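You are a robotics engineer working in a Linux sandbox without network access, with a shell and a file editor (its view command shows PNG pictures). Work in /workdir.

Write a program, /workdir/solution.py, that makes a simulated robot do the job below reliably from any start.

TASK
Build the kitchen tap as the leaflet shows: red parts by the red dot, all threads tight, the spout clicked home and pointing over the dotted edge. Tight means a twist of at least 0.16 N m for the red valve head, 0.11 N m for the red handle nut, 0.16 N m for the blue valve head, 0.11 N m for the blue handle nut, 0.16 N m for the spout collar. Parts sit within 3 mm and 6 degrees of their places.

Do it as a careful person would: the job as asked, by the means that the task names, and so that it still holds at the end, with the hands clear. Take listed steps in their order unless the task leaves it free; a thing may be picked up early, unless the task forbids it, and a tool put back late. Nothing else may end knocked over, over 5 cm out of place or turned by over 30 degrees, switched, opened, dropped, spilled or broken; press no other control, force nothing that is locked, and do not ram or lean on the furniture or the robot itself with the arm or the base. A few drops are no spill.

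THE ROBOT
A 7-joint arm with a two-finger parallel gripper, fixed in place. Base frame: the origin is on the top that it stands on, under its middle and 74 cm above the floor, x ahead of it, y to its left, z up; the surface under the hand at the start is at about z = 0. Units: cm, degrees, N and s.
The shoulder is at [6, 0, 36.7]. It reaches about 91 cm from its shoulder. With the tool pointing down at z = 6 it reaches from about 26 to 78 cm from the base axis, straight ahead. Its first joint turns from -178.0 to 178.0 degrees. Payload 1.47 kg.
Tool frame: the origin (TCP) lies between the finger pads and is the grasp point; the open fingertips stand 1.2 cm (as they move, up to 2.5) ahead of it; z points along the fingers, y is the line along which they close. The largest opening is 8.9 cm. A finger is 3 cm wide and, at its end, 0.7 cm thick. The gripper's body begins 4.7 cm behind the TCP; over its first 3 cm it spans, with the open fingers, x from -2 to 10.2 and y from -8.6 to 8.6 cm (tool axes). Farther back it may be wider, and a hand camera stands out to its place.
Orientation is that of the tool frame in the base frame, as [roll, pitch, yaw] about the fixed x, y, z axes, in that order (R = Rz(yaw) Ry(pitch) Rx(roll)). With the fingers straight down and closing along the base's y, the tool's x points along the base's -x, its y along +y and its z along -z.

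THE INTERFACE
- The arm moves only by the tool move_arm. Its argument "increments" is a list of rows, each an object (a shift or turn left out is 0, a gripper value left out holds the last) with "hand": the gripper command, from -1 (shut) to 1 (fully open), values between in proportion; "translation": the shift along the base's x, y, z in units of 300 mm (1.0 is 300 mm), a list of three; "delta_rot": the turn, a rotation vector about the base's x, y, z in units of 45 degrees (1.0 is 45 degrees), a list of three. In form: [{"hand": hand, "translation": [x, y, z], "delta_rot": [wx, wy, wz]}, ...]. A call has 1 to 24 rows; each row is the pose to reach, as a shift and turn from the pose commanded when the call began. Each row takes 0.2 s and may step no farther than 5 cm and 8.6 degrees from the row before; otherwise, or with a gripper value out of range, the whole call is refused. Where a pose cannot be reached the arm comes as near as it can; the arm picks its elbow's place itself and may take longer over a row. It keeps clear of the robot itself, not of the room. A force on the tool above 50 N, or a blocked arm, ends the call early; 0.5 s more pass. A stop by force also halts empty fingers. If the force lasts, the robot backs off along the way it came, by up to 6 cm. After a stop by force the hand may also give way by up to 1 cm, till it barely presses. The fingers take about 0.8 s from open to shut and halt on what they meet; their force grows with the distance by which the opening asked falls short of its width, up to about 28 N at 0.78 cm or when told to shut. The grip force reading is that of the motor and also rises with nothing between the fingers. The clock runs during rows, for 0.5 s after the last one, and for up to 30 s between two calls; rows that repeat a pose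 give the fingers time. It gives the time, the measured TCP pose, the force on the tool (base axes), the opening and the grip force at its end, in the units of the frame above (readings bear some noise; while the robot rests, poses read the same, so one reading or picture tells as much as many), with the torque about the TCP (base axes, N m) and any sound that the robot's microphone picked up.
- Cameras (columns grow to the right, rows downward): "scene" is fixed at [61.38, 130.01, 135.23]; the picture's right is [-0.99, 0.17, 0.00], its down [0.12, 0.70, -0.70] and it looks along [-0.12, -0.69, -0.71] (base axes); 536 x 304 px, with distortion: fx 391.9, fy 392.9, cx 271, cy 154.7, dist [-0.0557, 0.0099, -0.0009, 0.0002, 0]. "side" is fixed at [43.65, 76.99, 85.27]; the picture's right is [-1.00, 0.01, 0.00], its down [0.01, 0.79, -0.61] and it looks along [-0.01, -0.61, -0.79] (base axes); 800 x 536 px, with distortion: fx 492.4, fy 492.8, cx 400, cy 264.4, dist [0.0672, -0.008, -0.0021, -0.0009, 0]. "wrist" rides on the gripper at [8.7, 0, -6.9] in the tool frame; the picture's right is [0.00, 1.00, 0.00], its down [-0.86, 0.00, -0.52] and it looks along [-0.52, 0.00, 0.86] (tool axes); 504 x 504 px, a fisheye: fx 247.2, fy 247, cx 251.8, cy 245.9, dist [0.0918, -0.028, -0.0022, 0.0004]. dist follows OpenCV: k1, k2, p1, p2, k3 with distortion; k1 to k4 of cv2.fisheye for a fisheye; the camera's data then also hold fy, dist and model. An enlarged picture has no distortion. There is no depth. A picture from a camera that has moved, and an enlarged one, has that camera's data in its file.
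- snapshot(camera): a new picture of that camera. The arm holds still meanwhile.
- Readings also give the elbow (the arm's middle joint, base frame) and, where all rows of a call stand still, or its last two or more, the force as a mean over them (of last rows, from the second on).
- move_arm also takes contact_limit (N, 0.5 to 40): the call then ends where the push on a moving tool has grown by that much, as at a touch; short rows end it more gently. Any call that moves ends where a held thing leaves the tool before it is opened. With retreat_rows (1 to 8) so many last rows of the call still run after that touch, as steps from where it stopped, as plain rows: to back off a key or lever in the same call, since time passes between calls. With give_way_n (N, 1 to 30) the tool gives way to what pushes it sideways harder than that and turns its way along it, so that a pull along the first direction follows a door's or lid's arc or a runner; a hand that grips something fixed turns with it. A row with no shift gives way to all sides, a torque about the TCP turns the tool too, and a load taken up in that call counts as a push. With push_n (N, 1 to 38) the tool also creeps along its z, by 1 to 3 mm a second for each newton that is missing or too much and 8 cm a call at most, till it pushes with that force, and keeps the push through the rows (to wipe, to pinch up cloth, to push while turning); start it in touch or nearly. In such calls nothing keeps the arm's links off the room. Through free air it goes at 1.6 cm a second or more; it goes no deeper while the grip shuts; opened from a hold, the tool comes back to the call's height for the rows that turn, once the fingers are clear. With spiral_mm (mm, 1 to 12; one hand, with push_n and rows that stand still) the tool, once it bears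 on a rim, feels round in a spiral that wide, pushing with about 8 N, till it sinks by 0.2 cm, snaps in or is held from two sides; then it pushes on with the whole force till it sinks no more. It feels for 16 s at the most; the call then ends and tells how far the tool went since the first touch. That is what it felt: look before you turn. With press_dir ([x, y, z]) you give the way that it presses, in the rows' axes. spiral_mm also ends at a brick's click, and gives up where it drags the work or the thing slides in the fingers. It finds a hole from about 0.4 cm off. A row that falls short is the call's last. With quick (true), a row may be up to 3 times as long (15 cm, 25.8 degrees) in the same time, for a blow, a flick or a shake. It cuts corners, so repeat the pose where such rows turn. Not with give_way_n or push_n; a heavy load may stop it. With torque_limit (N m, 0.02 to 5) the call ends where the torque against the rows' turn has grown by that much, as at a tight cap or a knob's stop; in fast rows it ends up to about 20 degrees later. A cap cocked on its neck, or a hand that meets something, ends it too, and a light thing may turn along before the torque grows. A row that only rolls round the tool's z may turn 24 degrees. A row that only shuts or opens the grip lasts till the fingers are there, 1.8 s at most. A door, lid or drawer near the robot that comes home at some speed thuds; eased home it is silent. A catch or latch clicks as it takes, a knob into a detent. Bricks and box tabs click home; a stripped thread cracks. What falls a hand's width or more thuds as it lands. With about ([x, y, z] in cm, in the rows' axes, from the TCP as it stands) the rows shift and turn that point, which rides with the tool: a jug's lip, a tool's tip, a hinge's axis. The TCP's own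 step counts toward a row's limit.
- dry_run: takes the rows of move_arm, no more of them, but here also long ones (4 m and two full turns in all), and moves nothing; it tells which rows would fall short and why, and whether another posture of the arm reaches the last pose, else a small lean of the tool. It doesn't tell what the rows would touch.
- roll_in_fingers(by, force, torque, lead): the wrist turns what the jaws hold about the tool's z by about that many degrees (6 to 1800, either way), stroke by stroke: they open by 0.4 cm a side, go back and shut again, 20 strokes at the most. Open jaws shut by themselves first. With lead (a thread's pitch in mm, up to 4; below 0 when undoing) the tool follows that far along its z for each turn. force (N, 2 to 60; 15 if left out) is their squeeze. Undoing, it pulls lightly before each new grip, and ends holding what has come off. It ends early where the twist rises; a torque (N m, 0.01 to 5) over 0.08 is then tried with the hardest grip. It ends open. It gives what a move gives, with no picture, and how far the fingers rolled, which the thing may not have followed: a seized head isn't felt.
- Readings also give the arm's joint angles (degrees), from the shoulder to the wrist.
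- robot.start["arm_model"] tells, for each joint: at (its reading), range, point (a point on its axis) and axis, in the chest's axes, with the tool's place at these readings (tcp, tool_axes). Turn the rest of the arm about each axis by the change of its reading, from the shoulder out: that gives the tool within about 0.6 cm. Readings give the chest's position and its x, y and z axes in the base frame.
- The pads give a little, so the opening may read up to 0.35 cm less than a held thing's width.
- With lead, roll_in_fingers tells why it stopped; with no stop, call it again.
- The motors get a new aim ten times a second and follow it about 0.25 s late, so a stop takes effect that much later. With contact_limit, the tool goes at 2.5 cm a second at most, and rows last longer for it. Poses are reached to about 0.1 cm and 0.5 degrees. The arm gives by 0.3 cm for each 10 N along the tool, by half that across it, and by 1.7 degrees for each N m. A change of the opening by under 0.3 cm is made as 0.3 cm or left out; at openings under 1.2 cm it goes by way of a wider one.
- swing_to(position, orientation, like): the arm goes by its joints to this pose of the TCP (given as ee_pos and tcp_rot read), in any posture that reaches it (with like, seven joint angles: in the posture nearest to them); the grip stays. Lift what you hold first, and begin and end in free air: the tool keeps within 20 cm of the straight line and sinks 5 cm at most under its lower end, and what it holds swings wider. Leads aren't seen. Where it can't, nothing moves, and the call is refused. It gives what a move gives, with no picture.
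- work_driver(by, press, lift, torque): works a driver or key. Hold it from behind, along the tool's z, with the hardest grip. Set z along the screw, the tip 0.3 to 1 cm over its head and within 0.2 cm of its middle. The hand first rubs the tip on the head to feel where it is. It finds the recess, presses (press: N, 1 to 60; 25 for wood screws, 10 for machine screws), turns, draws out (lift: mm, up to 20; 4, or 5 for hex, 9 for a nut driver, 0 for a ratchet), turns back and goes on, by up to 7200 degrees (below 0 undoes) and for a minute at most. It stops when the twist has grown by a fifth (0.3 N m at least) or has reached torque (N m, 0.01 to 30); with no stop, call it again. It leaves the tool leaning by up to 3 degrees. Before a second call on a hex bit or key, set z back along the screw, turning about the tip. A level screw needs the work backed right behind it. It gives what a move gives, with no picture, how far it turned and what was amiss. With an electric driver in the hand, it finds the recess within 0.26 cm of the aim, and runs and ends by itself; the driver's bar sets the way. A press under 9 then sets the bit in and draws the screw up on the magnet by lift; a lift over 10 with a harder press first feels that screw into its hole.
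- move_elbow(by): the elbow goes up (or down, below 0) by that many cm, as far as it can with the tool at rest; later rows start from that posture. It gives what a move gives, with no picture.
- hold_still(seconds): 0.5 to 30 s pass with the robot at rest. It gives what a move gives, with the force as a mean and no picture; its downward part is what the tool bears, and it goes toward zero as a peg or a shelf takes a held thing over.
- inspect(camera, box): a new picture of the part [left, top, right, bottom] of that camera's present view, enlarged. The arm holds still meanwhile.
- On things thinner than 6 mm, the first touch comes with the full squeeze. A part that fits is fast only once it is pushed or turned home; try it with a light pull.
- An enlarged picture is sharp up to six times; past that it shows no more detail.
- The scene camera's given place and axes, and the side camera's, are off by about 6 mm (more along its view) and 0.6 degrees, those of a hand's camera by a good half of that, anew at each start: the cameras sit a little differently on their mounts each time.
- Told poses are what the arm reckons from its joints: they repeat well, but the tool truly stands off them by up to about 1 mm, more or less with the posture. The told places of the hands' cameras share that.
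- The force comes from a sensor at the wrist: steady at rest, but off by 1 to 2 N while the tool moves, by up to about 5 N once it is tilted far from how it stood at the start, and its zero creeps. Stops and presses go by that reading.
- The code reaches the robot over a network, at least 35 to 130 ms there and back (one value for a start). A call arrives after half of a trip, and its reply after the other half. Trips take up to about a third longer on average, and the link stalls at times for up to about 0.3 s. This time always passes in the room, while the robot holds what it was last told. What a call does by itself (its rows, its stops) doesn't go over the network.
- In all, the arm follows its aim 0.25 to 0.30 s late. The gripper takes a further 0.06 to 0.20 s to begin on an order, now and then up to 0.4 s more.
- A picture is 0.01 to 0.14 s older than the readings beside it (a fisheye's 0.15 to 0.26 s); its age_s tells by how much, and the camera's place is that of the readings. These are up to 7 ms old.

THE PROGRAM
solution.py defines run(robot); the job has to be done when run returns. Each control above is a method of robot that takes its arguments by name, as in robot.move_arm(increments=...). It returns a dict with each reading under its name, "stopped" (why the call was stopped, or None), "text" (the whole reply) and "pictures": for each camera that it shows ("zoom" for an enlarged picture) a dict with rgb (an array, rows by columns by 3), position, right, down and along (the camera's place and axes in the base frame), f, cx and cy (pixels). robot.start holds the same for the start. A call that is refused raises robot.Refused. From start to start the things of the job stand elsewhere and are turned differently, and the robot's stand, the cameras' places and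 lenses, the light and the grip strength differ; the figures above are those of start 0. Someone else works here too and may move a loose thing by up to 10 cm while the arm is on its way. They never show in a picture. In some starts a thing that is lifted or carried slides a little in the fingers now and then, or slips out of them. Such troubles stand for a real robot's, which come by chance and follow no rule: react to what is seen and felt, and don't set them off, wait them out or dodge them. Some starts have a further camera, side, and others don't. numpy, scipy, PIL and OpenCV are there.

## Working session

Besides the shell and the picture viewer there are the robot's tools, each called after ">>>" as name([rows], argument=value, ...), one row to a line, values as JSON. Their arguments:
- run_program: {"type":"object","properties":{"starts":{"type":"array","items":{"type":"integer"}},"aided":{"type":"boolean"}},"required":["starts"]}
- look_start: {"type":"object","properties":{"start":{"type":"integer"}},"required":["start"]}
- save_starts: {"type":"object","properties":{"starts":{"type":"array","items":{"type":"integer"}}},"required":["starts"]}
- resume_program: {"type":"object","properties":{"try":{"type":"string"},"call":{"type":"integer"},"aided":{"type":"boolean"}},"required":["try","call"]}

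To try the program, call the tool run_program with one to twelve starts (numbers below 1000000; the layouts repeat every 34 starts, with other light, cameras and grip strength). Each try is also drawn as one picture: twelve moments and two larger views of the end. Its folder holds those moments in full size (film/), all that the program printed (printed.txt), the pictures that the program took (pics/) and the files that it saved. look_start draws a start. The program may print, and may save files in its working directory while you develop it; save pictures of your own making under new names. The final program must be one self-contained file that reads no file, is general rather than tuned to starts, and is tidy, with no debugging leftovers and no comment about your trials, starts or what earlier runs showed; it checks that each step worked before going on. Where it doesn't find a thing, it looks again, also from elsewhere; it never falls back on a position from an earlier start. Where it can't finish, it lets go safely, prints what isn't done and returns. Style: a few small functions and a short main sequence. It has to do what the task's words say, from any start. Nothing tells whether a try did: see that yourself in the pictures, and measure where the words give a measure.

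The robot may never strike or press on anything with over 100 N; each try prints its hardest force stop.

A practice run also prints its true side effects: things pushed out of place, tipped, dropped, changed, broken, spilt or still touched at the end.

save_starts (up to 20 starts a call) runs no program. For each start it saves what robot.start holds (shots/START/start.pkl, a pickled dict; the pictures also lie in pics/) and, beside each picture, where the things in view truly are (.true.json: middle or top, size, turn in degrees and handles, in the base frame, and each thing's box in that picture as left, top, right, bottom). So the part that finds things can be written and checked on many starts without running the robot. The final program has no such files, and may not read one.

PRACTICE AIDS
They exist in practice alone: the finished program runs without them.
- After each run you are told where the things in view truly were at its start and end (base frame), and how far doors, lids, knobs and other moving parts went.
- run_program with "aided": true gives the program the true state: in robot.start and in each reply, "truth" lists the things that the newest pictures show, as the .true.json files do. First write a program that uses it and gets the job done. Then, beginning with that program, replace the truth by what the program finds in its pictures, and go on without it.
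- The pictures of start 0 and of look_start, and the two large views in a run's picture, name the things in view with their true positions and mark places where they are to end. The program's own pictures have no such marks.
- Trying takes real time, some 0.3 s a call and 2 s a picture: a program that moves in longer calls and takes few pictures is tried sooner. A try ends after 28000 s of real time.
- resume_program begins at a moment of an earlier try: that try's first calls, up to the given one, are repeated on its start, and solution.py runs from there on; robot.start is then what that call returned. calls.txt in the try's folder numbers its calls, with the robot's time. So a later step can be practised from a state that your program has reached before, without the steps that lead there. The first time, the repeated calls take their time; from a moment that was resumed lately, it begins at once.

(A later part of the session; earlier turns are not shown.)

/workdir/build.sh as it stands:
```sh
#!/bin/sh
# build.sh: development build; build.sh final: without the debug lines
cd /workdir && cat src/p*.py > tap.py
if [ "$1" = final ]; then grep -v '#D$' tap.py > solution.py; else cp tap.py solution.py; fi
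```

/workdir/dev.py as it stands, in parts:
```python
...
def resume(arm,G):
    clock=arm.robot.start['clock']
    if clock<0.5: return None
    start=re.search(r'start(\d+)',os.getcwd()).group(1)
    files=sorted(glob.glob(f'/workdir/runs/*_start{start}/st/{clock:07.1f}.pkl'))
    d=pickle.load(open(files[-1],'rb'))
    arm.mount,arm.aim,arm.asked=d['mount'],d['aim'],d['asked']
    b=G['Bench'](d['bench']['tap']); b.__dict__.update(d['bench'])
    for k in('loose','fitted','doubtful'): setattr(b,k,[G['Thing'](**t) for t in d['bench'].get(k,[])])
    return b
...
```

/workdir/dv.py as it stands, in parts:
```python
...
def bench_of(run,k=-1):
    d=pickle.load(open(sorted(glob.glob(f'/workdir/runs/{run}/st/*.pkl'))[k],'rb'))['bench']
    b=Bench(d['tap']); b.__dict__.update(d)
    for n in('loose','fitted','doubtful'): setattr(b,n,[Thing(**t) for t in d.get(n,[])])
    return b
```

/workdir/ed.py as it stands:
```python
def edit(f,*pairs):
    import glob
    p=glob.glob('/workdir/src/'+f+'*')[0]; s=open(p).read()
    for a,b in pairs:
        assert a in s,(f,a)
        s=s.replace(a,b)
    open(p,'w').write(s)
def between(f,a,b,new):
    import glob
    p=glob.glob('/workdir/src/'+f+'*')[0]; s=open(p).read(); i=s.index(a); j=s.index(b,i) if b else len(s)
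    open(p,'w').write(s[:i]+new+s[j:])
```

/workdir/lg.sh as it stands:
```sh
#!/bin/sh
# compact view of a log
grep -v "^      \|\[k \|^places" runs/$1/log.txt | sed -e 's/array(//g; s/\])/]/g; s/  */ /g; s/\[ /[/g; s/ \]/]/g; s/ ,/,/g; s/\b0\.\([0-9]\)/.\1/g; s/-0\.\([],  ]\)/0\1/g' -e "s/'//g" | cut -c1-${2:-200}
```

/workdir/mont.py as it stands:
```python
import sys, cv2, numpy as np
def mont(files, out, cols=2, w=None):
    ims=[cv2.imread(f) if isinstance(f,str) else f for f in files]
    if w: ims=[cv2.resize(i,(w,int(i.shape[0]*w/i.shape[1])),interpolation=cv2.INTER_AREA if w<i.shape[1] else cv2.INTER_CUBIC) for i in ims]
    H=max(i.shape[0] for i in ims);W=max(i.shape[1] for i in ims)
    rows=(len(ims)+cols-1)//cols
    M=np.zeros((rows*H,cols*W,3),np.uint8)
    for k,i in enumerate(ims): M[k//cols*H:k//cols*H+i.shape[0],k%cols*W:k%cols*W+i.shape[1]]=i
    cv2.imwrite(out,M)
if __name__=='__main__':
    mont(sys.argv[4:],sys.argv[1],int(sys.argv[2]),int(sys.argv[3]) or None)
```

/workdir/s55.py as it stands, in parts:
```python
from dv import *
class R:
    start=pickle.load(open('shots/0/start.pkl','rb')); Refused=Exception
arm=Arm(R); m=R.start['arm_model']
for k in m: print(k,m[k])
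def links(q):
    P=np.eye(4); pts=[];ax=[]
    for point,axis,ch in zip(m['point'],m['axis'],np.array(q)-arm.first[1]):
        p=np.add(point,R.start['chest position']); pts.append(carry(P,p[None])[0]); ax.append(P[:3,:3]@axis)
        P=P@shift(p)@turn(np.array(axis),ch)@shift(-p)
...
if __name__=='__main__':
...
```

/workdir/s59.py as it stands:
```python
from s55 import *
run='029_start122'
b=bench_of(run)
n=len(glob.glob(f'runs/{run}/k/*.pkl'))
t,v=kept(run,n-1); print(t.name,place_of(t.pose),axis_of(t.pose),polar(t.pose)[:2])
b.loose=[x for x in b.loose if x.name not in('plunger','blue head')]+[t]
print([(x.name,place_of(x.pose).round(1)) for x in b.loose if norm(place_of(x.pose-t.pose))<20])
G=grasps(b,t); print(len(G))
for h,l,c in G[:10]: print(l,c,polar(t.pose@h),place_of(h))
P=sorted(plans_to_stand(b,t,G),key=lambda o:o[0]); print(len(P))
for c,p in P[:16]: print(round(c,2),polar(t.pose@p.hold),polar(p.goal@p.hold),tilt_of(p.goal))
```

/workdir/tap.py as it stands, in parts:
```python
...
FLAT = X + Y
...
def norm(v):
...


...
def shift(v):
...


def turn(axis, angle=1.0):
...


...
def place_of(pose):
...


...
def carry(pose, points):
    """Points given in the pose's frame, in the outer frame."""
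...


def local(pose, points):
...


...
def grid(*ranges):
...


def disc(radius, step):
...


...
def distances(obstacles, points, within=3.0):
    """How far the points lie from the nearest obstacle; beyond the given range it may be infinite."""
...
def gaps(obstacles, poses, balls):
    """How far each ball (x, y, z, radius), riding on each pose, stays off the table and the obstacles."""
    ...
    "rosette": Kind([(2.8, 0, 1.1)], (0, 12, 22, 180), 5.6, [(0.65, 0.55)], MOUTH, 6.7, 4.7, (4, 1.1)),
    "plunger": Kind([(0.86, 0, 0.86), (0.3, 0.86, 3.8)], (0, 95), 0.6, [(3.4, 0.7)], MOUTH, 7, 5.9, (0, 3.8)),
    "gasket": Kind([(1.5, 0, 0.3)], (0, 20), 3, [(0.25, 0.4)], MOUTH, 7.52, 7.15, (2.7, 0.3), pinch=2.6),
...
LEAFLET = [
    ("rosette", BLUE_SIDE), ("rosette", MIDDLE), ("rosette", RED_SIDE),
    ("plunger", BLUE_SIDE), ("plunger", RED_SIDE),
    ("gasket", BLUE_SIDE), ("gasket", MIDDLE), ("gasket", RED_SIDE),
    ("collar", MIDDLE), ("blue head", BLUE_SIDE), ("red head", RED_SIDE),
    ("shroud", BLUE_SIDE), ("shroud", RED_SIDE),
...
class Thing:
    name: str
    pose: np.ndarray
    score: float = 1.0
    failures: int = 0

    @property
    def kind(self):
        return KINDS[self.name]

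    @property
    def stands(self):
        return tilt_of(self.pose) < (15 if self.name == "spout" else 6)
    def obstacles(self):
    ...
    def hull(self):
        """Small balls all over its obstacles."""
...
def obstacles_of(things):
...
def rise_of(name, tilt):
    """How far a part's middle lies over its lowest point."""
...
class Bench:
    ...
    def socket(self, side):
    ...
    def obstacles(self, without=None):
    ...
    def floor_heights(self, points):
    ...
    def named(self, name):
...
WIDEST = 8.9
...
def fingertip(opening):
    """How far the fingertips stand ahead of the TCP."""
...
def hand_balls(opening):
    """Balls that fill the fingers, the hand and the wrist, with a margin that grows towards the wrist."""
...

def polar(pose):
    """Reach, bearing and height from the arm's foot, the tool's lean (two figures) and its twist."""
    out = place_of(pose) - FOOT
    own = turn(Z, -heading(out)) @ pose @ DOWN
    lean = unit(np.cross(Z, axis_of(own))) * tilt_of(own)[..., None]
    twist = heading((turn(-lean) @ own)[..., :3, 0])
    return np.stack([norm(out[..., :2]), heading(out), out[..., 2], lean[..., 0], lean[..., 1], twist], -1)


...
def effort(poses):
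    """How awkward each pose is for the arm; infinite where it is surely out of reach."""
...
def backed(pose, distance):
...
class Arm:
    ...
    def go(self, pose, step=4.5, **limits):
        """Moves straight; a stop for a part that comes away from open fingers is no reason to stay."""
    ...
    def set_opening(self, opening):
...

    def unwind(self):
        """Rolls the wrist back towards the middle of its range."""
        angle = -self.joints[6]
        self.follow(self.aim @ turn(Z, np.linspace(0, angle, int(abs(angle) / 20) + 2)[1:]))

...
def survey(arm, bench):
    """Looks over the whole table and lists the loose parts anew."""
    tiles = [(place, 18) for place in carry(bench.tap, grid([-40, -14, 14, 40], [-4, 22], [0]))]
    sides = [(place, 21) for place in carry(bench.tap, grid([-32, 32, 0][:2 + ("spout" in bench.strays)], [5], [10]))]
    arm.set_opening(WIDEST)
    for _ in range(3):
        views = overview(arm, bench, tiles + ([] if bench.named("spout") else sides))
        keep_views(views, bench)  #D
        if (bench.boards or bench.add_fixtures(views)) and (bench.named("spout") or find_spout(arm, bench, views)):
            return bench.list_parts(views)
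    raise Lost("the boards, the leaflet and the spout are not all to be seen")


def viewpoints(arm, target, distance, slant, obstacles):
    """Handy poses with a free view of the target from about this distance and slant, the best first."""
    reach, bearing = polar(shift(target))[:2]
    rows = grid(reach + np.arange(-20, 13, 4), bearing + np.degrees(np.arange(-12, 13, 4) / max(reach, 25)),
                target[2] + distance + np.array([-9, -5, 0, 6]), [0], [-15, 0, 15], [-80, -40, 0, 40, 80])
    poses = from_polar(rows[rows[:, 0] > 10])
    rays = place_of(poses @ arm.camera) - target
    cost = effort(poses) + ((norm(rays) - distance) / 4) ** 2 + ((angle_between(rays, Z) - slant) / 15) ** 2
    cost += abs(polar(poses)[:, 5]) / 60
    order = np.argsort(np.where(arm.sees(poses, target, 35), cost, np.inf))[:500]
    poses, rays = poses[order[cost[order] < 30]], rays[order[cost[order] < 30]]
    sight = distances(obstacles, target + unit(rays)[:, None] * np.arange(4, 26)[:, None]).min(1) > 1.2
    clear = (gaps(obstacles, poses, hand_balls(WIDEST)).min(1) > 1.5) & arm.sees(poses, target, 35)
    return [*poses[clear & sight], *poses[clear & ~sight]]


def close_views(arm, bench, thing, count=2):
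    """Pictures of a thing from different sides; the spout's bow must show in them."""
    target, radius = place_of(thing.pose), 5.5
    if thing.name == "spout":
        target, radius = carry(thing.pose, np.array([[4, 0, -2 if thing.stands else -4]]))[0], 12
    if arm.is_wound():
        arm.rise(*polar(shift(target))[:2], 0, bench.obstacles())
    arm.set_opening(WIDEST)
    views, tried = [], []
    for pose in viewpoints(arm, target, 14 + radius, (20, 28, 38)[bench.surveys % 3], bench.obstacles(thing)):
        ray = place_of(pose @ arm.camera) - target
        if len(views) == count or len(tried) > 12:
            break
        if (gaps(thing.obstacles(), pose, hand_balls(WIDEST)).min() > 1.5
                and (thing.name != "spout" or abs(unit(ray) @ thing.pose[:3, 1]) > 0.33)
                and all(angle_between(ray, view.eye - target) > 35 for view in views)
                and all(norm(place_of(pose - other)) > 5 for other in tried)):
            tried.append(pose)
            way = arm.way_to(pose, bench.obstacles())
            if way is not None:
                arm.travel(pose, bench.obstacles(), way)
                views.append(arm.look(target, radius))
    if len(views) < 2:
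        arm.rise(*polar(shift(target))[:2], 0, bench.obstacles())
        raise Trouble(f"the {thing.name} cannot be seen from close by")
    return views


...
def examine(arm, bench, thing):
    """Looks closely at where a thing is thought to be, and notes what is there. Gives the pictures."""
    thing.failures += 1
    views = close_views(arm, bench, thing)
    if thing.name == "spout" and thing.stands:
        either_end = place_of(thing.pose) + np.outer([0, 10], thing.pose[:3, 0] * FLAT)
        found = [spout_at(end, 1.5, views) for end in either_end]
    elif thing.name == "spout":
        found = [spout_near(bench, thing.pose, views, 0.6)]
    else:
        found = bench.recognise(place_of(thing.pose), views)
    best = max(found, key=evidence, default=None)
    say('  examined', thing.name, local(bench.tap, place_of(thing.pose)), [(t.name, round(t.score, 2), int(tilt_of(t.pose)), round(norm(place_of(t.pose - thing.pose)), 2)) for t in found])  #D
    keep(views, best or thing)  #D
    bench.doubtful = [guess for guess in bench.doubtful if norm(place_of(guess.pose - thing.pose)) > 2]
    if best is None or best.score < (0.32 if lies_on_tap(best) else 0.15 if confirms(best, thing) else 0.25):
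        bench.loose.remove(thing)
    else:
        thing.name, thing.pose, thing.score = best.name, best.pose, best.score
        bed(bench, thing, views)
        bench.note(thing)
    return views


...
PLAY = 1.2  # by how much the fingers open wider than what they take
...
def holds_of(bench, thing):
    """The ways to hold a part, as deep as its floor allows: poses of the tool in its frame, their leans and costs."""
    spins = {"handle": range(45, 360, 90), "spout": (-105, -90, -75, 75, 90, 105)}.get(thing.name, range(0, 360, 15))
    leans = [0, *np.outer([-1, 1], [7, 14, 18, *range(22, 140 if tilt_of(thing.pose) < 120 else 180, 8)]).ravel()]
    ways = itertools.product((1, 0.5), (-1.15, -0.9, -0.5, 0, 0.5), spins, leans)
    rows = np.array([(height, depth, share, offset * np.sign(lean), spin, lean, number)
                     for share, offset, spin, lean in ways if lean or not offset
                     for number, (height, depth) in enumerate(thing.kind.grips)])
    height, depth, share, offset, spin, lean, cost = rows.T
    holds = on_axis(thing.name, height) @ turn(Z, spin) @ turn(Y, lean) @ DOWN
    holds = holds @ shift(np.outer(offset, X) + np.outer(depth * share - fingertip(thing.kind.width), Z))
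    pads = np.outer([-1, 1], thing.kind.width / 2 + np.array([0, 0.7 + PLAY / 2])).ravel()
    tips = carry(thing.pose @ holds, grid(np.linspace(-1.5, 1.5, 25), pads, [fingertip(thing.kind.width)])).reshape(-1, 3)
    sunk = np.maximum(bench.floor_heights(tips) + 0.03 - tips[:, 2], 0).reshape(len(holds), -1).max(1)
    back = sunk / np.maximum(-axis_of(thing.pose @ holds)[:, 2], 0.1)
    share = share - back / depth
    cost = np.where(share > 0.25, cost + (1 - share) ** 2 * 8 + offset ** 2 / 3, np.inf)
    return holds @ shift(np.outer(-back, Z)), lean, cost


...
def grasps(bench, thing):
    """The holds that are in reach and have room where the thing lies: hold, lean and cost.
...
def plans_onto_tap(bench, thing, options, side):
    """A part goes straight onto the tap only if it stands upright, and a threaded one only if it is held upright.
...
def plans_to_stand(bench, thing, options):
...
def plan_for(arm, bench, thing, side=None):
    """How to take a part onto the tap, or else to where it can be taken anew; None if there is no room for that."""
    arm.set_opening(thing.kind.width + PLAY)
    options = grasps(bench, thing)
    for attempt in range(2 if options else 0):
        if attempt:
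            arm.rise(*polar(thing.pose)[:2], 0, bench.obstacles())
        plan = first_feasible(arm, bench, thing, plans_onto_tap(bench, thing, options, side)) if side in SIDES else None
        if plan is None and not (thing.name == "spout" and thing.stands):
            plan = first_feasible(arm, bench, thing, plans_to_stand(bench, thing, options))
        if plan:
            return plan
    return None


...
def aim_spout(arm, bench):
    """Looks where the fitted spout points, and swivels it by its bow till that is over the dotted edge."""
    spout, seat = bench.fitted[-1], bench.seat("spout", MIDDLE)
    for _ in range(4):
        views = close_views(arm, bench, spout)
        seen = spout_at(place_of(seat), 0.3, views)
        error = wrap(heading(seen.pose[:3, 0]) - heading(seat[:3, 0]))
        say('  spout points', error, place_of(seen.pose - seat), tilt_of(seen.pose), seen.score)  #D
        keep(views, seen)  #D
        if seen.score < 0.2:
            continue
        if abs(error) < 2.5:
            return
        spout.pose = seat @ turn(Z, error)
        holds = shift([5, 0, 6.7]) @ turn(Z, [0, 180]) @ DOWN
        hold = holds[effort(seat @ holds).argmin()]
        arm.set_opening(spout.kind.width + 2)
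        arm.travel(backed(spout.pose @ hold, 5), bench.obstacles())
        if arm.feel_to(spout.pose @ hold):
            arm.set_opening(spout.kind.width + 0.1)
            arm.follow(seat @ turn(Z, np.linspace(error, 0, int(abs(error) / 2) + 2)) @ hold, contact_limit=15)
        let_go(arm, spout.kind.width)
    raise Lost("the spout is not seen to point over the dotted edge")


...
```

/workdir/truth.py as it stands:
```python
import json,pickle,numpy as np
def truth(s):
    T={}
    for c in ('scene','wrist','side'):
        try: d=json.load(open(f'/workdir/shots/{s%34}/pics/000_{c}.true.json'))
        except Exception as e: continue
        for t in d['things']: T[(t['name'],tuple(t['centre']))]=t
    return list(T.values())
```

```bash
cd /workdir && cat >> s59.py <<'E'
print('----')
holds,leans,costs=holds_of(b,t); print(np.isfinite(costs).sum())
poses=t.pose@holds; e=effort(poses); ok=np.isfinite(costs+e); print(ok.sum())
for k in np.argsort(costs+e)[:12]:
    balls=hand_balls(.6); g=gaps(b.obstacles(t),poses[k],balls); g2=gaps(b.obstacles(),poses[k],hand_balls(1.8))
    print(leans[k],costs[k].round(2),e[k].round(2),polar(poses[k]),place_of(holds[k]),g.min().round(2),balls[g.argmin()],g2.min().round(2),hand_balls(1.8)[g2.argmin()])
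print(b.floor_heights(place_of(t.pose)[None]),b.rails, [local(x,place_of(t.pose)) for x in b.boards])
E
./py s59.py | awk '/----/,0'; ./py mont.py /tmp/m.png 2 500 runs/029_start122/k/063.jpg runs/029_start122/k/064.jpg
```

```text
----
452
24
102.0 3.53 0.23 [ 24.41 -22.38   3.74   0.21  -1.03  72.63] [-2.2  -0.    1.03] 0.03 [-1.5  -1.    2.48  0.01] -0.01 [-1.5  -1.6   2.52  0.01]
102.0 3.53 0.23 [ 24.41 -22.38   3.74   0.21  -1.03  72.63] [-2.2  -0.    1.03] 0.03 [-1.5  -1.    2.48  0.01] -0.01 [-1.5  -1.6   2.52  0.01]
102.0 3.55 0.22 [ 24.56 -21.26   3.74   0.19  -1.04  71.52] [-2.09 -0.    0.54] 0.03 [-1.5  -1.    2.48  0.01] -0.01 [-1.5  -1.6   2.52  0.01]
102.0 3.55 0.22 [ 24.56 -21.26   3.74   0.19  -1.04  71.52] [-2.09 -0.    0.54] 0.03 [-1.5  -1.    2.48  0.01] -0.01 [-1.5  -1.6   2.52  0.01]
102.0 3.68 0.24 [ 24.26 -23.5    3.74   0.23  -1.03  73.76] [-2.31  0.    1.52] 0.03 [-1.5  -1.    2.48  0.01] -0.01 [-1.5  -1.6   2.52  0.01]
102.0 3.68 0.24 [ 24.26 -23.5    3.74   0.23  -1.03  73.76] [-2.31  0.    1.52] 0.03 [-1.5  -1.    2.48  0.01] -0.01 [-1.5  -1.6   2.52  0.01]
102.0 3.93 0.25 [ 24.15 -24.42   3.74   0.25  -1.03  74.67] [-2.39  0.    1.91] 0.03 [-1.5  -1.    2.48  0.01] -0.01 [-1.5  -1.6   2.52  0.01]
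102.0 3.93 0.25 [ 24.15 -24.42   3.74   0.25  -1.03  74.67] [-2.39  0.    1.91] 0.03 [-1.5  -1.    2.48  0.01] -0.01 [-1.5  -1.6   2.52  0.01]
-102.0 3.53 0.75 [  24.41  -22.38    3.74    0.21   -1.03 -107.37] [-2.2   0.    1.03] 0.03 [1.5  1.   2.48 0.01] -0.01 [1.5  1.6  2.52 0.01]
-102.0 3.53 0.75 [  24.41  -22.38    3.74    0.21   -1.03 -107.37] [-2.2   0.    1.03] 0.03 [1.5  1.   2.48 0.01] -0.01 [1.5  1.6  2.52 0.01]
-102.0 3.55 0.78 [  24.56  -21.26    3.74    0.19   -1.04 -108.48] [-2.09  0.    0.54] 0.03 [1.5  1.   2.48 0.01] -0.01 [1.5  1.6  2.52 0.01]
-102.0 3.55 0.78 [  24.56  -21.26    3.74    0.19   -1.04 -108.48] [-2.09  0.    0.54] 0.03 [1.5  1.   2.48 0.01] -0.01 [1.5  1.6  2.52 0.01]
[1.19] [(array([[ 0.  , -1.  , -0.  , 17.06],
       [ 1.  ,  0.  , -0.  , -0.16],
       [ 0.  , -0.  ,  1.  ,  1.59],
       [ 0.  ,  0.  ,  0.  ,  1.  ]]), array([11.7 ,  0.55,  0.4 ]), 0.0)] [array([51.6 , -3.82,  0.63]), array([-8.01, -3.93,  0.63])]
```

View /tmp/m.png

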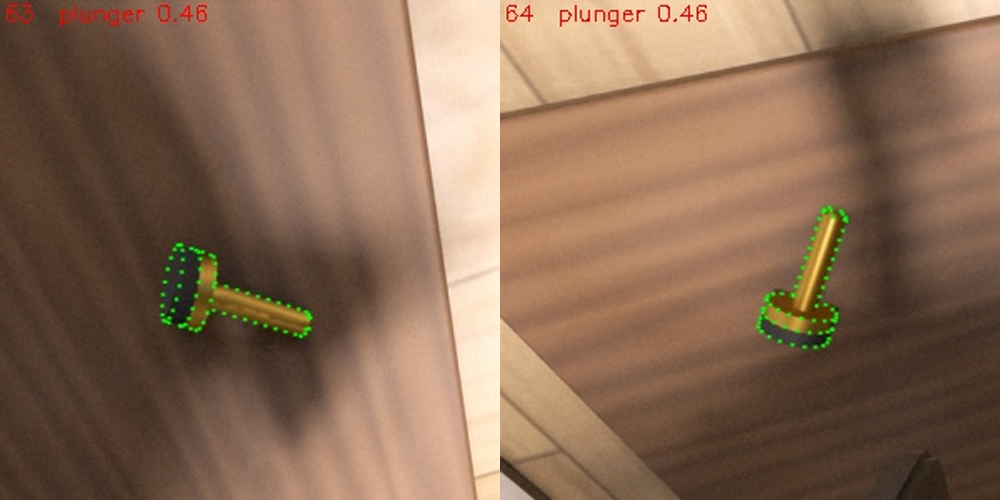

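```bash
cd /workdir && cp -r src src_bak10 && cat > e1.py <<'E'
from ed import *
edit('p7',
("""    tips = carry(thing.pose @ holds, grid(np.linspace(-1.5, 1.5, 25), pads, [fingertip(thing.kind.width)])).reshape(-1, 3)
""","""    longest = max(fingertip(thing.kind.width), fingertip(thing.kind.width + PLAY))
    tips = carry(thing.pose @ holds, grid(np.linspace(-1.5, 1.5, 25), pads, [longest])).reshape(-1, 3)
"""),
("""    arm.set_opening(thing.kind.width + PLAY)
    options = grasps(bench, thing)""","""    arm.prepare_fingers(thing.kind.width + PLAY, bench.obstacles())
    options = grasps(bench, thing)"""))
edit('p2',("(0, 95), 0.6, [(3.4, 0.7)]","(0, 97), 0.6, [(3.4, 0.7), (2.6, 0.7)]"))
edit('p5',
("""def polar(pose):""",'''def swept_balls(first=0.0, last=WIDEST):
    """Balls that fill all the room which the hand takes between two openings."""
    return np.unique(np.vstack([hand_balls(opening) for opening in np.linspace(first, last, 4)]), axis=0)


def polar(pose):'''),
("""    def unwind(self):""",'''    def prepare_fingers(self, opening, obstacles):
        """Sets the opening of the empty hand, having backed to where the fingers move freely."""
        for _ in range(4):
            if opening == self.asked or gaps(obstacles, self.aim, swept_balls(self.opening, opening)).min() > 0.2:
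                break
            self.go(backed(self.aim, 3))
        self.set_opening(opening)

    def unwind(self):'''))
edit('p6',
("""    arm.set_opening(WIDEST)
    for _ in range(3):""","""    arm.prepare_fingers(WIDEST, bench.obstacles())
    for _ in range(3):"""),
("""(gaps(obstacles, poses, hand_balls(WIDEST)).min(1) > 1.5)""","""(gaps(obstacles, poses, swept_balls()).min(1) > 1.5)"""),
("""    arm.set_opening(WIDEST)
    views, tried = [], []
    for pose in viewpoints(arm, target, 14 + radius, (20, 28, 38)[bench.surveys % 3], bench.obstacles(thing)):""",
"""    arm.prepare_fingers(WIDEST, bench.obstacles())
    views, tried, slant = [], [], (38, 20, 28)[(bench.surveys + thing.failures) % 3]
    for pose in viewpoints(arm, target, 14 + radius, slant, bench.obstacles(thing)):"""),
("gaps(thing.obstacles(), pose, hand_balls(WIDEST))","gaps(thing.obstacles(), pose, swept_balls())"))
edit('p8',("        arm.set_opening(spout.kind.width + 2)\n","        arm.prepare_fingers(spout.kind.width + 2, bench.obstacles())\n"))
E
./py e1.py && ./build.sh && ./py s59.py | tail -48 | head -30; grep -n "set_opening" src/*; ls s*.py | tr '\n' ' '
```

```text
[('red head', array([33.6,  6.1,  2.3])), ('gasket', array([17. , -0.2,  2.1])), ('gasket', array([17.1,  7.3,  2.1])), ('gasket', array([17.1, -7.7,  2.1])), ('red nut', array([ 18.2, -24.3,   0.7])), ('plunger', array([29.5, -8.2,  1.8]))]
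76
102.0 6.863252092771857 [ 24.65 -20.64   3.78   0.18  -1.04  70.9 ] [-2.07 -0.    0.26]
102.0 7.004660280315798 [ 24.49 -21.75   3.78   0.2   -1.04  72.  ] [-2.17  0.    0.75]
102.0 7.006406223190447 [ 24.65 -20.64   3.8    0.18  -1.04  70.9 ] [-2.08 -0.    0.26]
102.0 7.034602269759697 [ 24.82 -19.55   3.78   0.16  -1.04  69.81] [-1.96 -0.   -0.23]
102.0 7.116497410586638 [ 24.49 -21.75   3.8    0.2   -1.04  72.  ] [-2.19  0.    0.75]
102.0 7.238584401991485 [ 24.37 -22.64   3.78   0.22  -1.03  72.9 ] [-2.26  0.    1.14]
102.0 7.260082163288712 [ 24.82 -19.55   3.81   0.16  -1.04  69.81] [-1.98 -0.   -0.23]
102.0 7.325014221173127 [ 24.37 -22.64   3.79   0.22  -1.03  72.9 ] [-2.27  0.    1.14]
102.0 7.439317579603048 [ 24.3  -23.21   3.78   0.23  -1.03  73.46] [-2.31  0.    1.38]
-102.0 7.442854217311634 [  24.65  -20.64    3.78    0.18   -1.04 -109.1 ] [-2.07  0.    0.26]
228
23.6 [ 24.49 -21.75   3.78   0.2   -1.04  72.  ] [ 29.65 -16.55   4.23  10.23   6.28 -58.45] 89.99999999999999
23.62 [ 24.49 -21.75   3.78   0.2   -1.04  72.  ] [ 29.55 -18.84   4.23  -9.03   7.9   48.84] 89.99999999999999
23.66 [ 24.37 -22.64   3.78   0.22  -1.03  72.9 ] [ 29.29 -19.42   4.31  -9.11   7.81  49.42] 89.99999999999999
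23.68 [ 24.65 -20.64   3.78   0.18  -1.04  70.9 ] [ 29.9  -17.35   4.12  10.14   6.42 -57.65] 89.99999999999999
23.71 [ 24.49 -21.75   3.8    0.2   -1.04  72.  ] [ 29.65 -16.55   4.24  10.23   6.28 -58.45] 89.99999999999999
23.73 [ 24.49 -21.75   3.8    0.2   -1.04  72.  ] [ 29.55 -18.84   4.24  -9.03   7.9   48.84] 89.99999999999999
23.74 [ 24.37 -22.64   3.78   0.22  -1.03  72.9 ] [ 29.44 -15.9    4.31  10.3    6.16 -59.1 ] 89.99999999999999
23.75 [ 24.37 -22.64   3.79   0.22  -1.03  72.9 ] [ 29.29 -19.41   4.33  -9.11   7.81  49.41] 89.99999999999999
23.83 [ 24.65 -20.64   3.8    0.18  -1.04  70.9 ] [ 29.91 -17.35   4.14  10.14   6.42 -57.65] 89.99999999999999
23.83 [ 24.37 -22.64   3.79   0.22  -1.03  72.9 ] [ 29.45 -15.9    4.33  10.3    6.16 -59.1 ] 89.99999999999999
23.84 [ 24.3  -23.21   3.78   0.23  -1.03  73.46] [ 29.13 -19.78   4.37  -9.16   7.75  49.78] 89.99999999999999
23.92 [ 24.3  -23.21   3.79   0.23  -1.03  73.46] [ 29.13 -19.78   4.38  -9.16   7.75  49.78] 89.99999999999999
23.93 [ 24.3  -23.21   3.78   0.23  -1.03  73.46] [ 29.32 -15.49   4.37  10.34   6.09 -59.51] 89.99999999999999
23.97 [ 24.49 -21.75   3.78   0.2   -1.04  72.  ] [ 28.87 -13.41   4.23 -10.22   6.29  58.41] 89.99999999999999
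24.0 [ 24.3  -23.21   3.79   0.23  -1.03  73.46] [ 29.32 -15.49   4.38  10.34   6.09 -59.51] 89.99999999999999
24.05 [ 24.65 -20.64   3.78   0.18  -1.04  70.9 ] [ 29.13 -12.6    4.12 -10.13   6.43  57.6 ] 89.99999999999999
----
src/p5_arm.py:319:    def set_opening(self, opening):
src/p5_arm.py:330:        self.set_opening(opening)
src/p8_handling.py:49:    arm.set_opening(kind.pinch)
src/p8_handling.py:108:    arm.set_opening(width + PLAY)
src/p8_handling.py:220:    arm.set_opening(opening)
src/p8_handling.py:236:    arm.set_opening(kind.width + 0.8)
src/p8_handling.py:327:        arm.set_opening(kind.width + PLAY)
src/p8_handling.py:339:    arm.set_opening(min(arm.opening + PLAY, WIDEST))
src/p8_handling.py:413:            arm.set_opening(spout.kind.width + 0.1)
s1.py s10.py s11.py s12.py s13.py s14.py s15.py s16.py s17.py s18.py s19.py s2.py s20.py s21.py s22.py s23.py s24.py s25.py s26.py s3.py s30.py s31.py s32.py s33.py s34.py s35.py s36.py s37.py s38.py s39.py s4.py s40.py s41.py s42.py s43.py s44.py s45.py s46.py s47.py s48.py s49.py s5.py s50.py s51.py s52.py s53.py s54.py s55.py s56.py s57.py s58.py s59.py s6.py s7.py s7b.py s8.py s9.py solution.py 
```

```bash
cd /workdir && cat > e1.py <<'E'
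from ed import *
edit('p6',("    thing.failures += 1\n    views = close_views","    views = close_views"),
("""    target, radius = place_of(thing.pose), 5.5
""","""    thing.failures += 1
    target, radius = place_of(thing.pose), 5.5
"""))
E
./py e1.py; sed -i 's/\.failures/.tries/g; s/failures: int = 0/tries: int = 0  # how often it has been looked at closely/' src/p*.py; grep -n "failures" src/* *.py | head; sed -i "s/setattr(b,n,\[Thing(\*\*t) for t in d.get(n,\[\])\])/setattr(b,n,[Thing(*t.values()) for t in d.get(n,[])])/" dv.py; sed -i "s/G\['Thing'\](\*\*t)/G['Thing'](*t.values())/" dev.py; ./build.sh; grep -n -B12 -A8 "short stopped" runs/029_start135/log.txt | grep -v "\[k " | cut -c1-240 | head -70; ./lg.sh 029_start144 220 | grep -B22 -A3 "gasket does not go on"
```

```text
e1.py:2:edit('p6',("    thing.failures += 1\n    views = close_views","    views = close_views"),
e1.py:4:""","""    thing.failures += 1
solution.py:434:    failures: int = 0
solution.py:1557:    views, tried, slant = [], [], (38, 20, 28)[(bench.surveys + thing.failures) % 3]
solution.py:1595:    thing.failures += 1
solution.py:1619:    yield from sorted(bench.named(name), key=lambda thing: (thing.failures - 3 * lies_on_tap(thing), -thing.score))
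solution.py:2212:    other = min(near, key=lambda other: apart[other] + other.failures)
solution.py:2214:    plan = plan_for(arm, bench, other) if other in bench.loose and thing.failures > 1 else None
tap.py:434:    failures: int = 0
tap.py:1557:    views, tried, slant = [], [], (38, 20, 28)[(bench.surveys + thing.failures) % 3]
26-  gripped 5.6 27.8 off [-0.1   0.08  0.04] F [-0.5  0.4 -0.2]
27-  in hand (array([ 0.02,  0.01, -0.  ]), array([0., 0., 0.]), 0.73) (array([0.02, 0.01, 0.  ]), array([ 0.,  0., -0.]), 0.73) 
29-  peck [0. 0.] height 4.65 off [ 0.03 -0.03] F [-0.6  0.9 -0.8]
30-  felt rosette 4.69 off [0.01 0.07] open 4.0
31-== rosette 1 clock 280.9 real 555
32-  examined rosette [ 3.72 15.62  0.59] [('rosette', 0.6, 0, 0.11), ('rosette', 0.4, 176, 0.06), ('shroud', 0.19, 91, 1.89), ('shroud', 0.17, 92, 1.62)]
34-  bedded 0.44 [-0.  0.  0.] 0.6 0.6
35-  last look [16.47 18.62  0.54] moved [-0.   -0.01  0.01] 0.64 0.68 hold [-0.69 -0.18  2.  ] tool [ 20.87  62.04   2.54  10.42   9.6  -47.01] True
37:    short stopped in row 1: the force on the tool passed its limit at 50 N (the readings are from after the stop); the commanded pose is now the measured one stops so far: 1, the hardest at 50 N
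38-  gripped 0.0 20.2 off [-0.01 -0.01  0.06] F [0.  0.5 0. ]
39-TROUBLE the fingers did not close on the rosette [46.0, 17.8, 15.6, 166.1, 39.4, 8.6, 6.5]
40-  examined rosette [ 3.66 15.7   0.54] []
42-places 37 [('spout', [-38.4, -1.2, 14.6], 1, 0.45), ('shroud', [-33.4, -2.3, 4.0], 0, 0.55), ('gasket', [22.1, 15.2, 2.1], 1, 0.7), ('gasket', [37.1, 15.2, 2.2], 2, 0.68), ('shroud', [-40.6, -7.9, 3.3], 17, 0.48), ('gasket', [29.6, 15.2,
43-  examined rosette [10.51 14.31  0.54] [('rosette', 0.61, 0, 0.05), ('rosette', 0.37, 178, 0.06), ('shroud', 0.12, 91, 2.39), ('collar', 0.12, 36, 1.49)]
45-  bedded 0.2 [-0.    0.    0.01] 0.61 0.61
46-  last look [17.88 25.5   0.52] moved [-0.   -0.01  0.  ] 0.71 0.72 hold [-0.    0.    1.74] tool [28.13 65.02  2.27  0.    0.18  9.97] True
48-  gripped 5.6 28.0 off [-0.06  0.    0.02] F [-0.1  0.3  0.1]
49:    short stopped in row 2: the arm was blocked (arm near the robot's body); the commanded pose is now the measured one stops so far: 2, the hardest at 50 N
50-TROUBLE the arm did not get there [-56.2, -12.5, 133.3, 162.9, 47.0, 12.2, -43.7]
51-  in hand (array([0.01, 0.  , 0.  ]), array([-0.,  0., -0.]), 0.75) (array([ 0.,  0., -0.]), array([-0.,  0.,  0.]), 0.75) 
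53-  set down [ 0.03  0.01 -0.01] at [38.66  6.62  1.73] 0.23
54-  swing from [-78.8 -17.  143.1  90.4  10.2  76.  -13.4] to [69.93 19.15  0.   83.75  0.   77.1   0.  ] room 21.82 26.21
55-  examined rosette [38.66  6.62  1.73] [('rosette', 0.7, 0, 0.02), ('rosette', 0.37, 175, 0.05), ('shroud', 0.15, 92, 1.98), ('shroud', 0.16, 101, 1.94)]
57-  bedded 0.16 [0. 0. 0.] 0.7 0.71
 in hand ([0, .01, -.07], [0, 4., 0.], .24) ([-.19, .04, -.11], [-1., 4., 0.], .5) SLID
 socket seen [-.02 -.02 0] .52
 peck [0. 0.] height 7.53 off [.01 .03] F [-.5 1.1 6.7]
 in hand ([.02, .01, .06], [0, -2., 0.], .28) ([.1, 0., -.35], [0, -20., 0], .68) SLID
 peck [.11 0.] height 7.85 off [0 -.03] F [-2.9 1.7 10.7]
 in hand ([.02, 0., .03], [0, 0, 0], .62) ([-.01, 0., .06], [0., 0, 0.], .62) 
 peck [-.09 .06] height 7.83 off [-.04 -.02] F [.3 -1. 9.9]
 in hand ([-.02, .01, .08], [0, 1., 0], .54) ([-.12, .02, .19], [0, 11., 0], .57) 
 peck [.03 -.1] height 7.72 off [.01 -.07] F [-2.5 2.4 8.9]
 in hand ([-.01, -.01, -.02], [0, 0., 0], .53) ([-.02, -.01, -.1], [0, 5., 0], .63) 
 peck [.03 .1] height 7.76 off [-.03 0.] F [-2.4 -2.1 6.5]
 in hand ([0, 0., 0.], [0, 0, 0], .54) ([-.03, 0, -.06], [0, 5., 0], .64) 
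 peck [-.09 -.06] height 7.78 off [-.05 -.02] F [.4 1.1 7.2]
 in hand ([-.01, -.01, -.02], [0., 0., 0.], .53) ([-.04, -.01, -.08], [0., 5., 0.], .66) SLID
 peck [.19 0.] height 7.93 off [.21 -.01] F [-1.3 .5 6.8]
 in hand ([.02, 0., .01], [0, -3., 0], .52) ([-.07, .01, .08], [0, -17., 0], .57) 
 peck [.03 .19] height 8.07 off [.02 .14] F [-.5 -.5 6.1]
 in hand ([0, .01, .02], [0, 0, 0], .5) ([-.04, .01, .05], [0, -1., 0], .5) 
 peck [-.18 .06] height 7.81 off [-.04 -.05] F [1.7 -2.3 7.4]
 in hand ([-.03, -.02, -.01], [0, 1., 0], .51) ([.02, -.03, -.15], [0, -4., 0], .66) SLID
 peck [-.1 -.16] height 8.11 off [-.1 -.17] F [-.5 -.9 8.6]
 in hand ([.03, 0, -.04], [0., -1., 0.], .66) ([.03, 0, -.04], [0., -1., 0.], .65) 
TROUBLE the gasket does not go on [36.3, 7.7, -36.3, 156.7, 111.5, 1.2, -95.5]
 in hand ([.02, .01, -.02], [0, 0., 0], .55) ([-.08, .02, .06], [0., 0., 0.], .56) 
 set down [-.05 -.04 -.15] at [20.71 -2.37 2.79] .16
 examined gasket [20.71 -2.37 2.79] [(gasket, .51, 1, 1.49), (red nut, .29, 174, 2.48), (collar, .13, 11, 2.0)]
```

```bash
cd /workdir && cat > s60.py <<'E'
"Monte Carlo: is there a plan for a part that fell somewhere along its way?"
from dv import *
seed=int(sys.argv[1]); rng=np.random.default_rng(seed); T0=time.time()
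runs=[r.split('/')[-1] for r in glob.glob('runs/02[89]_start*') if len(glob.glob(r+'/st/*.pkl'))>=19]
TILTS={'rosette':(0,180),'plunger':(0,101,101,90),'gasket':(0,),'collar':(0,180,90),'red head':(106,92),'blue head':(106,92),'shroud':(92,92,180,0),'handle':(0,180),'blue nut':(0,90,180,150),'red nut':(0,90,180,150)}
out=[]
while time.time()-T0<float(sys.argv[2]):
    run=rng.choice(runs); k=rng.integers(0,17); name,side=LEAFLET[k]; b=bench_of(run,k)
    if not b.named(name): continue
    th=b.named(name)[0]; b.loose.remove(th)
    f=rng.uniform(0,1); p=(place_of(th.pose)*f+(1-f)*place_of(b.socket(side)))*FLAT+rng.normal(0,4,3)*FLAT
    tilt=rng.choice(TILTS[name]); h=b.floor_heights(p[None])[0]
    if len(set(b.floor_heights(p+disc(rise_of(name,90)+.3 if tilt%180==0 else max(rise_of(name,0),1),.4)).round(1)))>1: continue
    t=Thing(name,shift(p+Z*(h+rise_of(name,tilt)))@turn(Z,rng.uniform(0,360))@turn(Y,tilt))
    if distances(b.fixtures+obstacles_of(b.loose+b.fitted),t.hull()[:,:3]).min()<.1: continue
    b.loose.append(t)
    G=grasps(b,t); ok=bool(G) and (next(plans_onto_tap(b,t,G,side),None) is not None or next(plans_to_stand(b,t,G),None) is not None)
    near=min([(norm(place_of(o.pose-t.pose)),o.name) for o in b.loose if o is not t and o.name!='spout'] or [(99,'')])
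    out.append((name,tilt,ok))
    if not ok: print(run,k,name,tilt,'local',local(b.tap,place_of(t.pose)).round(1),'reach',polar(t.pose)[:2].round(),'grasps',len(G),'near',round(near[0],1),near[1],flush=True); pickle.dump((run,k,t.pose),open(f'/tmp/mc_{seed}_{len(out)}.pkl','wb'))
c=collections.Counter(out); print(len(out),sum(o[2] for o in out)); print(sorted((n,int(t),c[n,t,True],c[n,t,False]) for n,t in {o[:2] for o in out}))
E
(./py s60.py 1 200 > /tmp/mc1.txt 2>&1 &) ; ./py s60.py 2 200 > /tmp/mc2.txt 2>&1; sleep 8; cat /tmp/mc1.txt /tmp/mc2.txt
```

```text
028_start105 4 plunger 101 local [25.6  3.6  1.8] reach [48. 15.] grasps 0 near 2.9 blue head
029_start100 6 gasket 0 local [14.3 10.2  0.1] reach [31. 10.] grasps 0 near 9.7 blue head
029_start144 15 blue nut 90 local [-23.1  13.9   2.3] reach [ 16. -72.] grasps 0 near 24.4 red nut
029_start100 0 rosette 180 local [-9.5 11.4  0.6] reach [ 17. -40.] grasps 2 near 12.6 handle
028_start112 13 handle 180 local [-22.9   0.2   2. ] reach [27. 15.] grasps 89 near 7.0 handle
028_start112 15 blue nut 150 local [-31.2  16.1   2.2] reach [10. -7.] grasps 0 near 32.8 red nut
028_start89 16 red nut 180 local [-4.2  1.9  5.3] reach [25. 13.] grasps 3 near 99 
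029_start119 16 red nut 150 local [-15.   -1.6   1. ] reach [28.  0.] grasps 0 near 99 
029_start144 16 red nut 0 local [5.6 2.2 5.3] reach [34. -5.] grasps 0 near 99 
028_start89 3 plunger 101 local [12.5  9.5  0.6] reach [28. 53.] grasps 0 near 9.3 blue head
028_start111 3 plunger 101 local [22.8  8.1  1.8] reach [44. 18.] grasps 0 near 3.6 blue head
029_start99 16 red nut 180 local [3.2 2.2 5.3] reach [ 41. -48.] grasps 0 near 99 
029_start135 14 handle 0 local [-4.  -2.8  5.3] reach [31. 21.] grasps 0 near 21.2 red nut
029_start144 15 blue nut 150 local [-12.4   8.3   1. ] reach [ 20. -35.] grasps 0 near 23.5 red nut
029_start144 16 red nut 90 local [-14.7  -7.    1.1] reach [ 35. -43.] grasps 0 near 99 
029_start119 13 handle 180 local [-25.8   5.7   2. ] reach [ 23. -28.] grasps 16 near 4.6 handle
029_start92 15 blue nut 0 local [-12.6   8.8   0.8] reach [ 19. -36.] grasps 0 near 8.1 red nut
029_start144 7 gasket 0 local [4.2 2.  4.6] reach [33. -7.] grasps 0 near 17.2 blue head
029_start99 13 handle 0 local [-14.8   1.9   0.8] reach [ 32. -73.] grasps 0 near 13.9 red nut
029_start100 0 rosette 180 local [-2.7 10.6  0.6] reach [ 19. -20.] grasps 14 near 12.1 rosette
028_start105 13 handle 180 local [-15.2  -1.7   0.8] reach [ 30. -44.] grasps 0 near 20.0 handle
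158 137
[('blue head', 92, 1, 0), ('blue nut', 0, 4, 1), ('blue nut', 90, 4, 1), ('blue nut', 150, 3, 2), ('blue nut', 180, 4, 0), ('collar', 0, 2, 0), ('collar', 90, 4, 0), ('collar', 180, 5, 0), ('gasket', 0, 25, 2), ('handle', 0, 6, 2), ('handle', 180, 7, 3), ('plunger', 0, 3, 0), ('plunger', 90, 1, 0), ('plunger', 101, 9, 3), ('red head', 92, 5, 0), ('red head', 106, 3, 0), ('red nut', 0, 6, 1), ('red nut', 90, 2, 1), ('red nut', 150, 2, 1), ('red nut', 180, 5, 2), ('rosette', 0, 15, 0), ('rosette', 180, 8, 2), ('shroud', 0, 4, 0), ('shroud', 92, 3, 0), ('shroud', 180, 6, 0)]
029_start135 13 handle 180 local [-6.5  4.6  5.3] reach [23. 21.] grasps 4 near 15.3 handle
028_start105 14 handle 180 local [-0.1 -0.1  5.3] reach [ 32. -16.] grasps 0 near 34.4 blue nut
028_start111 16 red nut 90 local [-6.4 -3.5  5.6] reach [ 33. -28.] grasps 0 near 99 
029_start92 8 collar 90 local [-15.1   9.3   1.8] reach [ 19. -43.] grasps 0 near 6.5 handle
028_start112 14 handle 180 local [-2.2  5.2  5.3] reach [35. 53.] grasps 32 near 19.1 red nut
029_start144 14 handle 0 local [-10.    5.    5.3] reach [ 24. -31.] grasps 0 near 20.9 blue nut
028_start112 14 handle 0 local [ 4.6 -2.   5.3] reach [45. 51.] grasps 0 near 19.4 red nut
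029_start100 14 handle 180 local [4.8 2.1 5.3] reach [ 30. -14.] grasps 0 near 35.6 blue nut
029_start92 14 handle 0 local [3.4 2.6 5.3] reach [32. -8.] grasps 0 near 14.3 red nut
029_start144 14 handle 180 local [3.3 2.6 5.3] reach [32. -8.] grasps 0 near 33.2 red nut
028_start89 7 gasket 0 local [12.9 21.6  0.1] reach [23. 79.] grasps 0 near 16.9 blue head
029_start100 13 handle 180 local [-14.    8.7   0.8] reach [ 19. -54.] grasps 0 near 15.5 blue nut
029_start99 2 rosette 180 local [10.4 12.   0.6] reach [ 40. -30.] grasps 206 near 12.1 blue head
028_start111 4 plunger 101 local [35.2  3.6  1.8] reach [57. 19.] grasps 0 near 5.0 red head
029_start135 5 gasket 0 local [-4.4 -2.3  4.6] reach [30. 20.] grasps 0 near 19.4 handle
029_start100 15 blue nut 90 local [-7.7 -7.3  1.1] reach [ 35. -40.] grasps 0 near 40.5 red nut
029_start135 16 red nut 180 local [5.7 0.7 5.3] reach [33. 39.] grasps 4 near 99 
029_start100 0 rosette 180 local [ 0.6 10.7  0.6] reach [ 21. -11.] grasps 58 near 9.2 rosette
028_start111 13 handle 0 local [-15.3  10.6   0.8] reach [ 17. -43.] grasps 0 near 13.7 blue nut
028_start105 14 handle 180 local [0.2 0.4 5.3] reach [ 32. -15.] grasps 0 near 34.5 blue nut
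029_start92 15 blue nut 180 local [-14.8  10.8   0.8] reach [ 17. -42.] grasps 0 near 9.4 red nut
028_start111 15 blue nut 150 local [-6.9  8.6  1. ] reach [ 21. -20.] grasps 0 near 28.7 red nut
028_start112 16 red nut 90 local [5.7 3.  5.6] reach [43. 57.] grasps 0 near 99 
029_start144 11 shroud 92 local [-10.2  -8.9   2. ] reach [ 37. -36.] grasps 0 near 16.8 red nut
029_start119 15 blue nut 180 local [-3.5  1.   5.3] reach [28. 25.] grasps 1 near 20.1 red nut
029_start92 8 collar 90 local [-37.7   5.9   3. ] reach [ 31. -90.] grasps 0 near 7.6 handle
029_start99 2 rosette 180 local [12.4 15.4  0.6] reach [ 40. -25.] grasps 292 near 9.9 gasket
029_start92 13 handle 180 local [-23.5  12.5   2. ] reach [ 17. -72.] grasps 0 near 5.2 blue nut
163 135
[('blue nut', 0, 4, 0), ('blue nut', 90, 1, 1), ('blue nut', 150, 3, 1), ('blue nut', 180, 5, 2), ('collar', 0, 4, 0), ('collar', 90, 2, 2), ('collar', 180, 4, 0), ('gasket', 0, 29, 2), ('handle', 0, 8, 4), ('handle', 180, 4, 8), ('plunger', 0, 7, 0), ('plunger', 90, 7, 0), ('plunger', 101, 8, 1), ('red head', 92, 3, 0), ('red head', 106, 2, 0), ('red nut', 0, 1, 0), ('red nut', 90, 5, 2), ('red nut', 150, 4, 0), ('red nut', 180, 1, 1), ('rosette', 0, 8, 0), ('rosette', 180, 10, 3), ('shroud', 0, 6, 0), ('shroud', 92, 5, 1), ('shroud', 180, 4, 0)]
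```

```bash
cd /workdir && for d in runs/02*_start*; do n=$(grep -c "has slipped out" $d/printed.txt 2>/dev/null); dr=$(grep -c "^DROP" $d/log.txt 2>/dev/null); st=$(ls $d/st 2>/dev/null | wc -l); [ "$st" -gt 0 ] && echo "$(basename $d) st=$st slips=$n forced=$dr $(grep -h 'has slipped out' $d/printed.txt | sed 's/.*he \(.*\) has slipped out/\1/' | tr '\n' ',') $(tail -1 $d/printed.txt | cut -c1-60)"; done | awk '{print}' | grep -v "slips=0"; for d in runs/02*_start*; do [ $(ls $d/st 2>/dev/null | wc -l) -ge 12 ] && echo; done | wc -l
```

```text
020_start35 st=1 slips=1 forced=1 spout, dev limit
020_start37 st=1 slips=1 forced=1 spout, dev limit
020_start40 st=1 slips=1 forced=1 spout, dev limit
020_start42 st=1 slips=1 forced=1 spout, dev limit
020_start43 st=1 slips=1 forced=1 spout, dev limit
020_start54 st=5 slips=1 forced=0 gasket, dev limit
021_start35 st=2 slips=1 forced=1 spout, dev limit
021_start37 st=2 slips=1 forced=1 spout, dev limit
021_start40 st=4 slips=2 forced=1 spout,spout, BUILT
021_start42 st=4 slips=1 forced=1 spout, BUILT
021_start43 st=2 slips=1 forced=1 spout, dev limit
022_start57 st=20 slips=3 forced=0 rosette,plunger,blue head, BUILT
027_start74 st=20 slips=2 forced=0 rosette,rosette, BUILT
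028_start105 st=20 slips=1 forced=0 rosette, BUILT
028_start110 st=6 slips=3 forced=0 plunger,gasket over its socket,gasket over its socket, Cannot finish: there is no room to set the gasket down. Not 
028_start111 st=20 slips=1 forced=0 shroud, BUILT
028_start118 st=17 slips=2 forced=0 gasket,gasket, Cannot finish: the red nut could not be fitted. Not done: re
028_start85 st=18 slips=1 forced=0 shroud, Cannot finish: the spout could not be fitted. Not done: spou
028_start88 st=18 slips=2 forced=0 gasket over its socket,spout, Cannot finish: the spout could not be fitted. Not done: spou
029_start119 st=20 slips=1 forced=0 gasket, BUILT
029_start122 st=5 slips=1 forced=0 plunger, Cannot finish: the plunger could not be fitted. Not done: pl
029_start144 st=20 slips=1 forced=0 shroud, BUILT
029_start152 st=17 slips=1 forced=0 gasket over its socket, Cannot finish: the red nut could not be fitted. Not done: re
28
```

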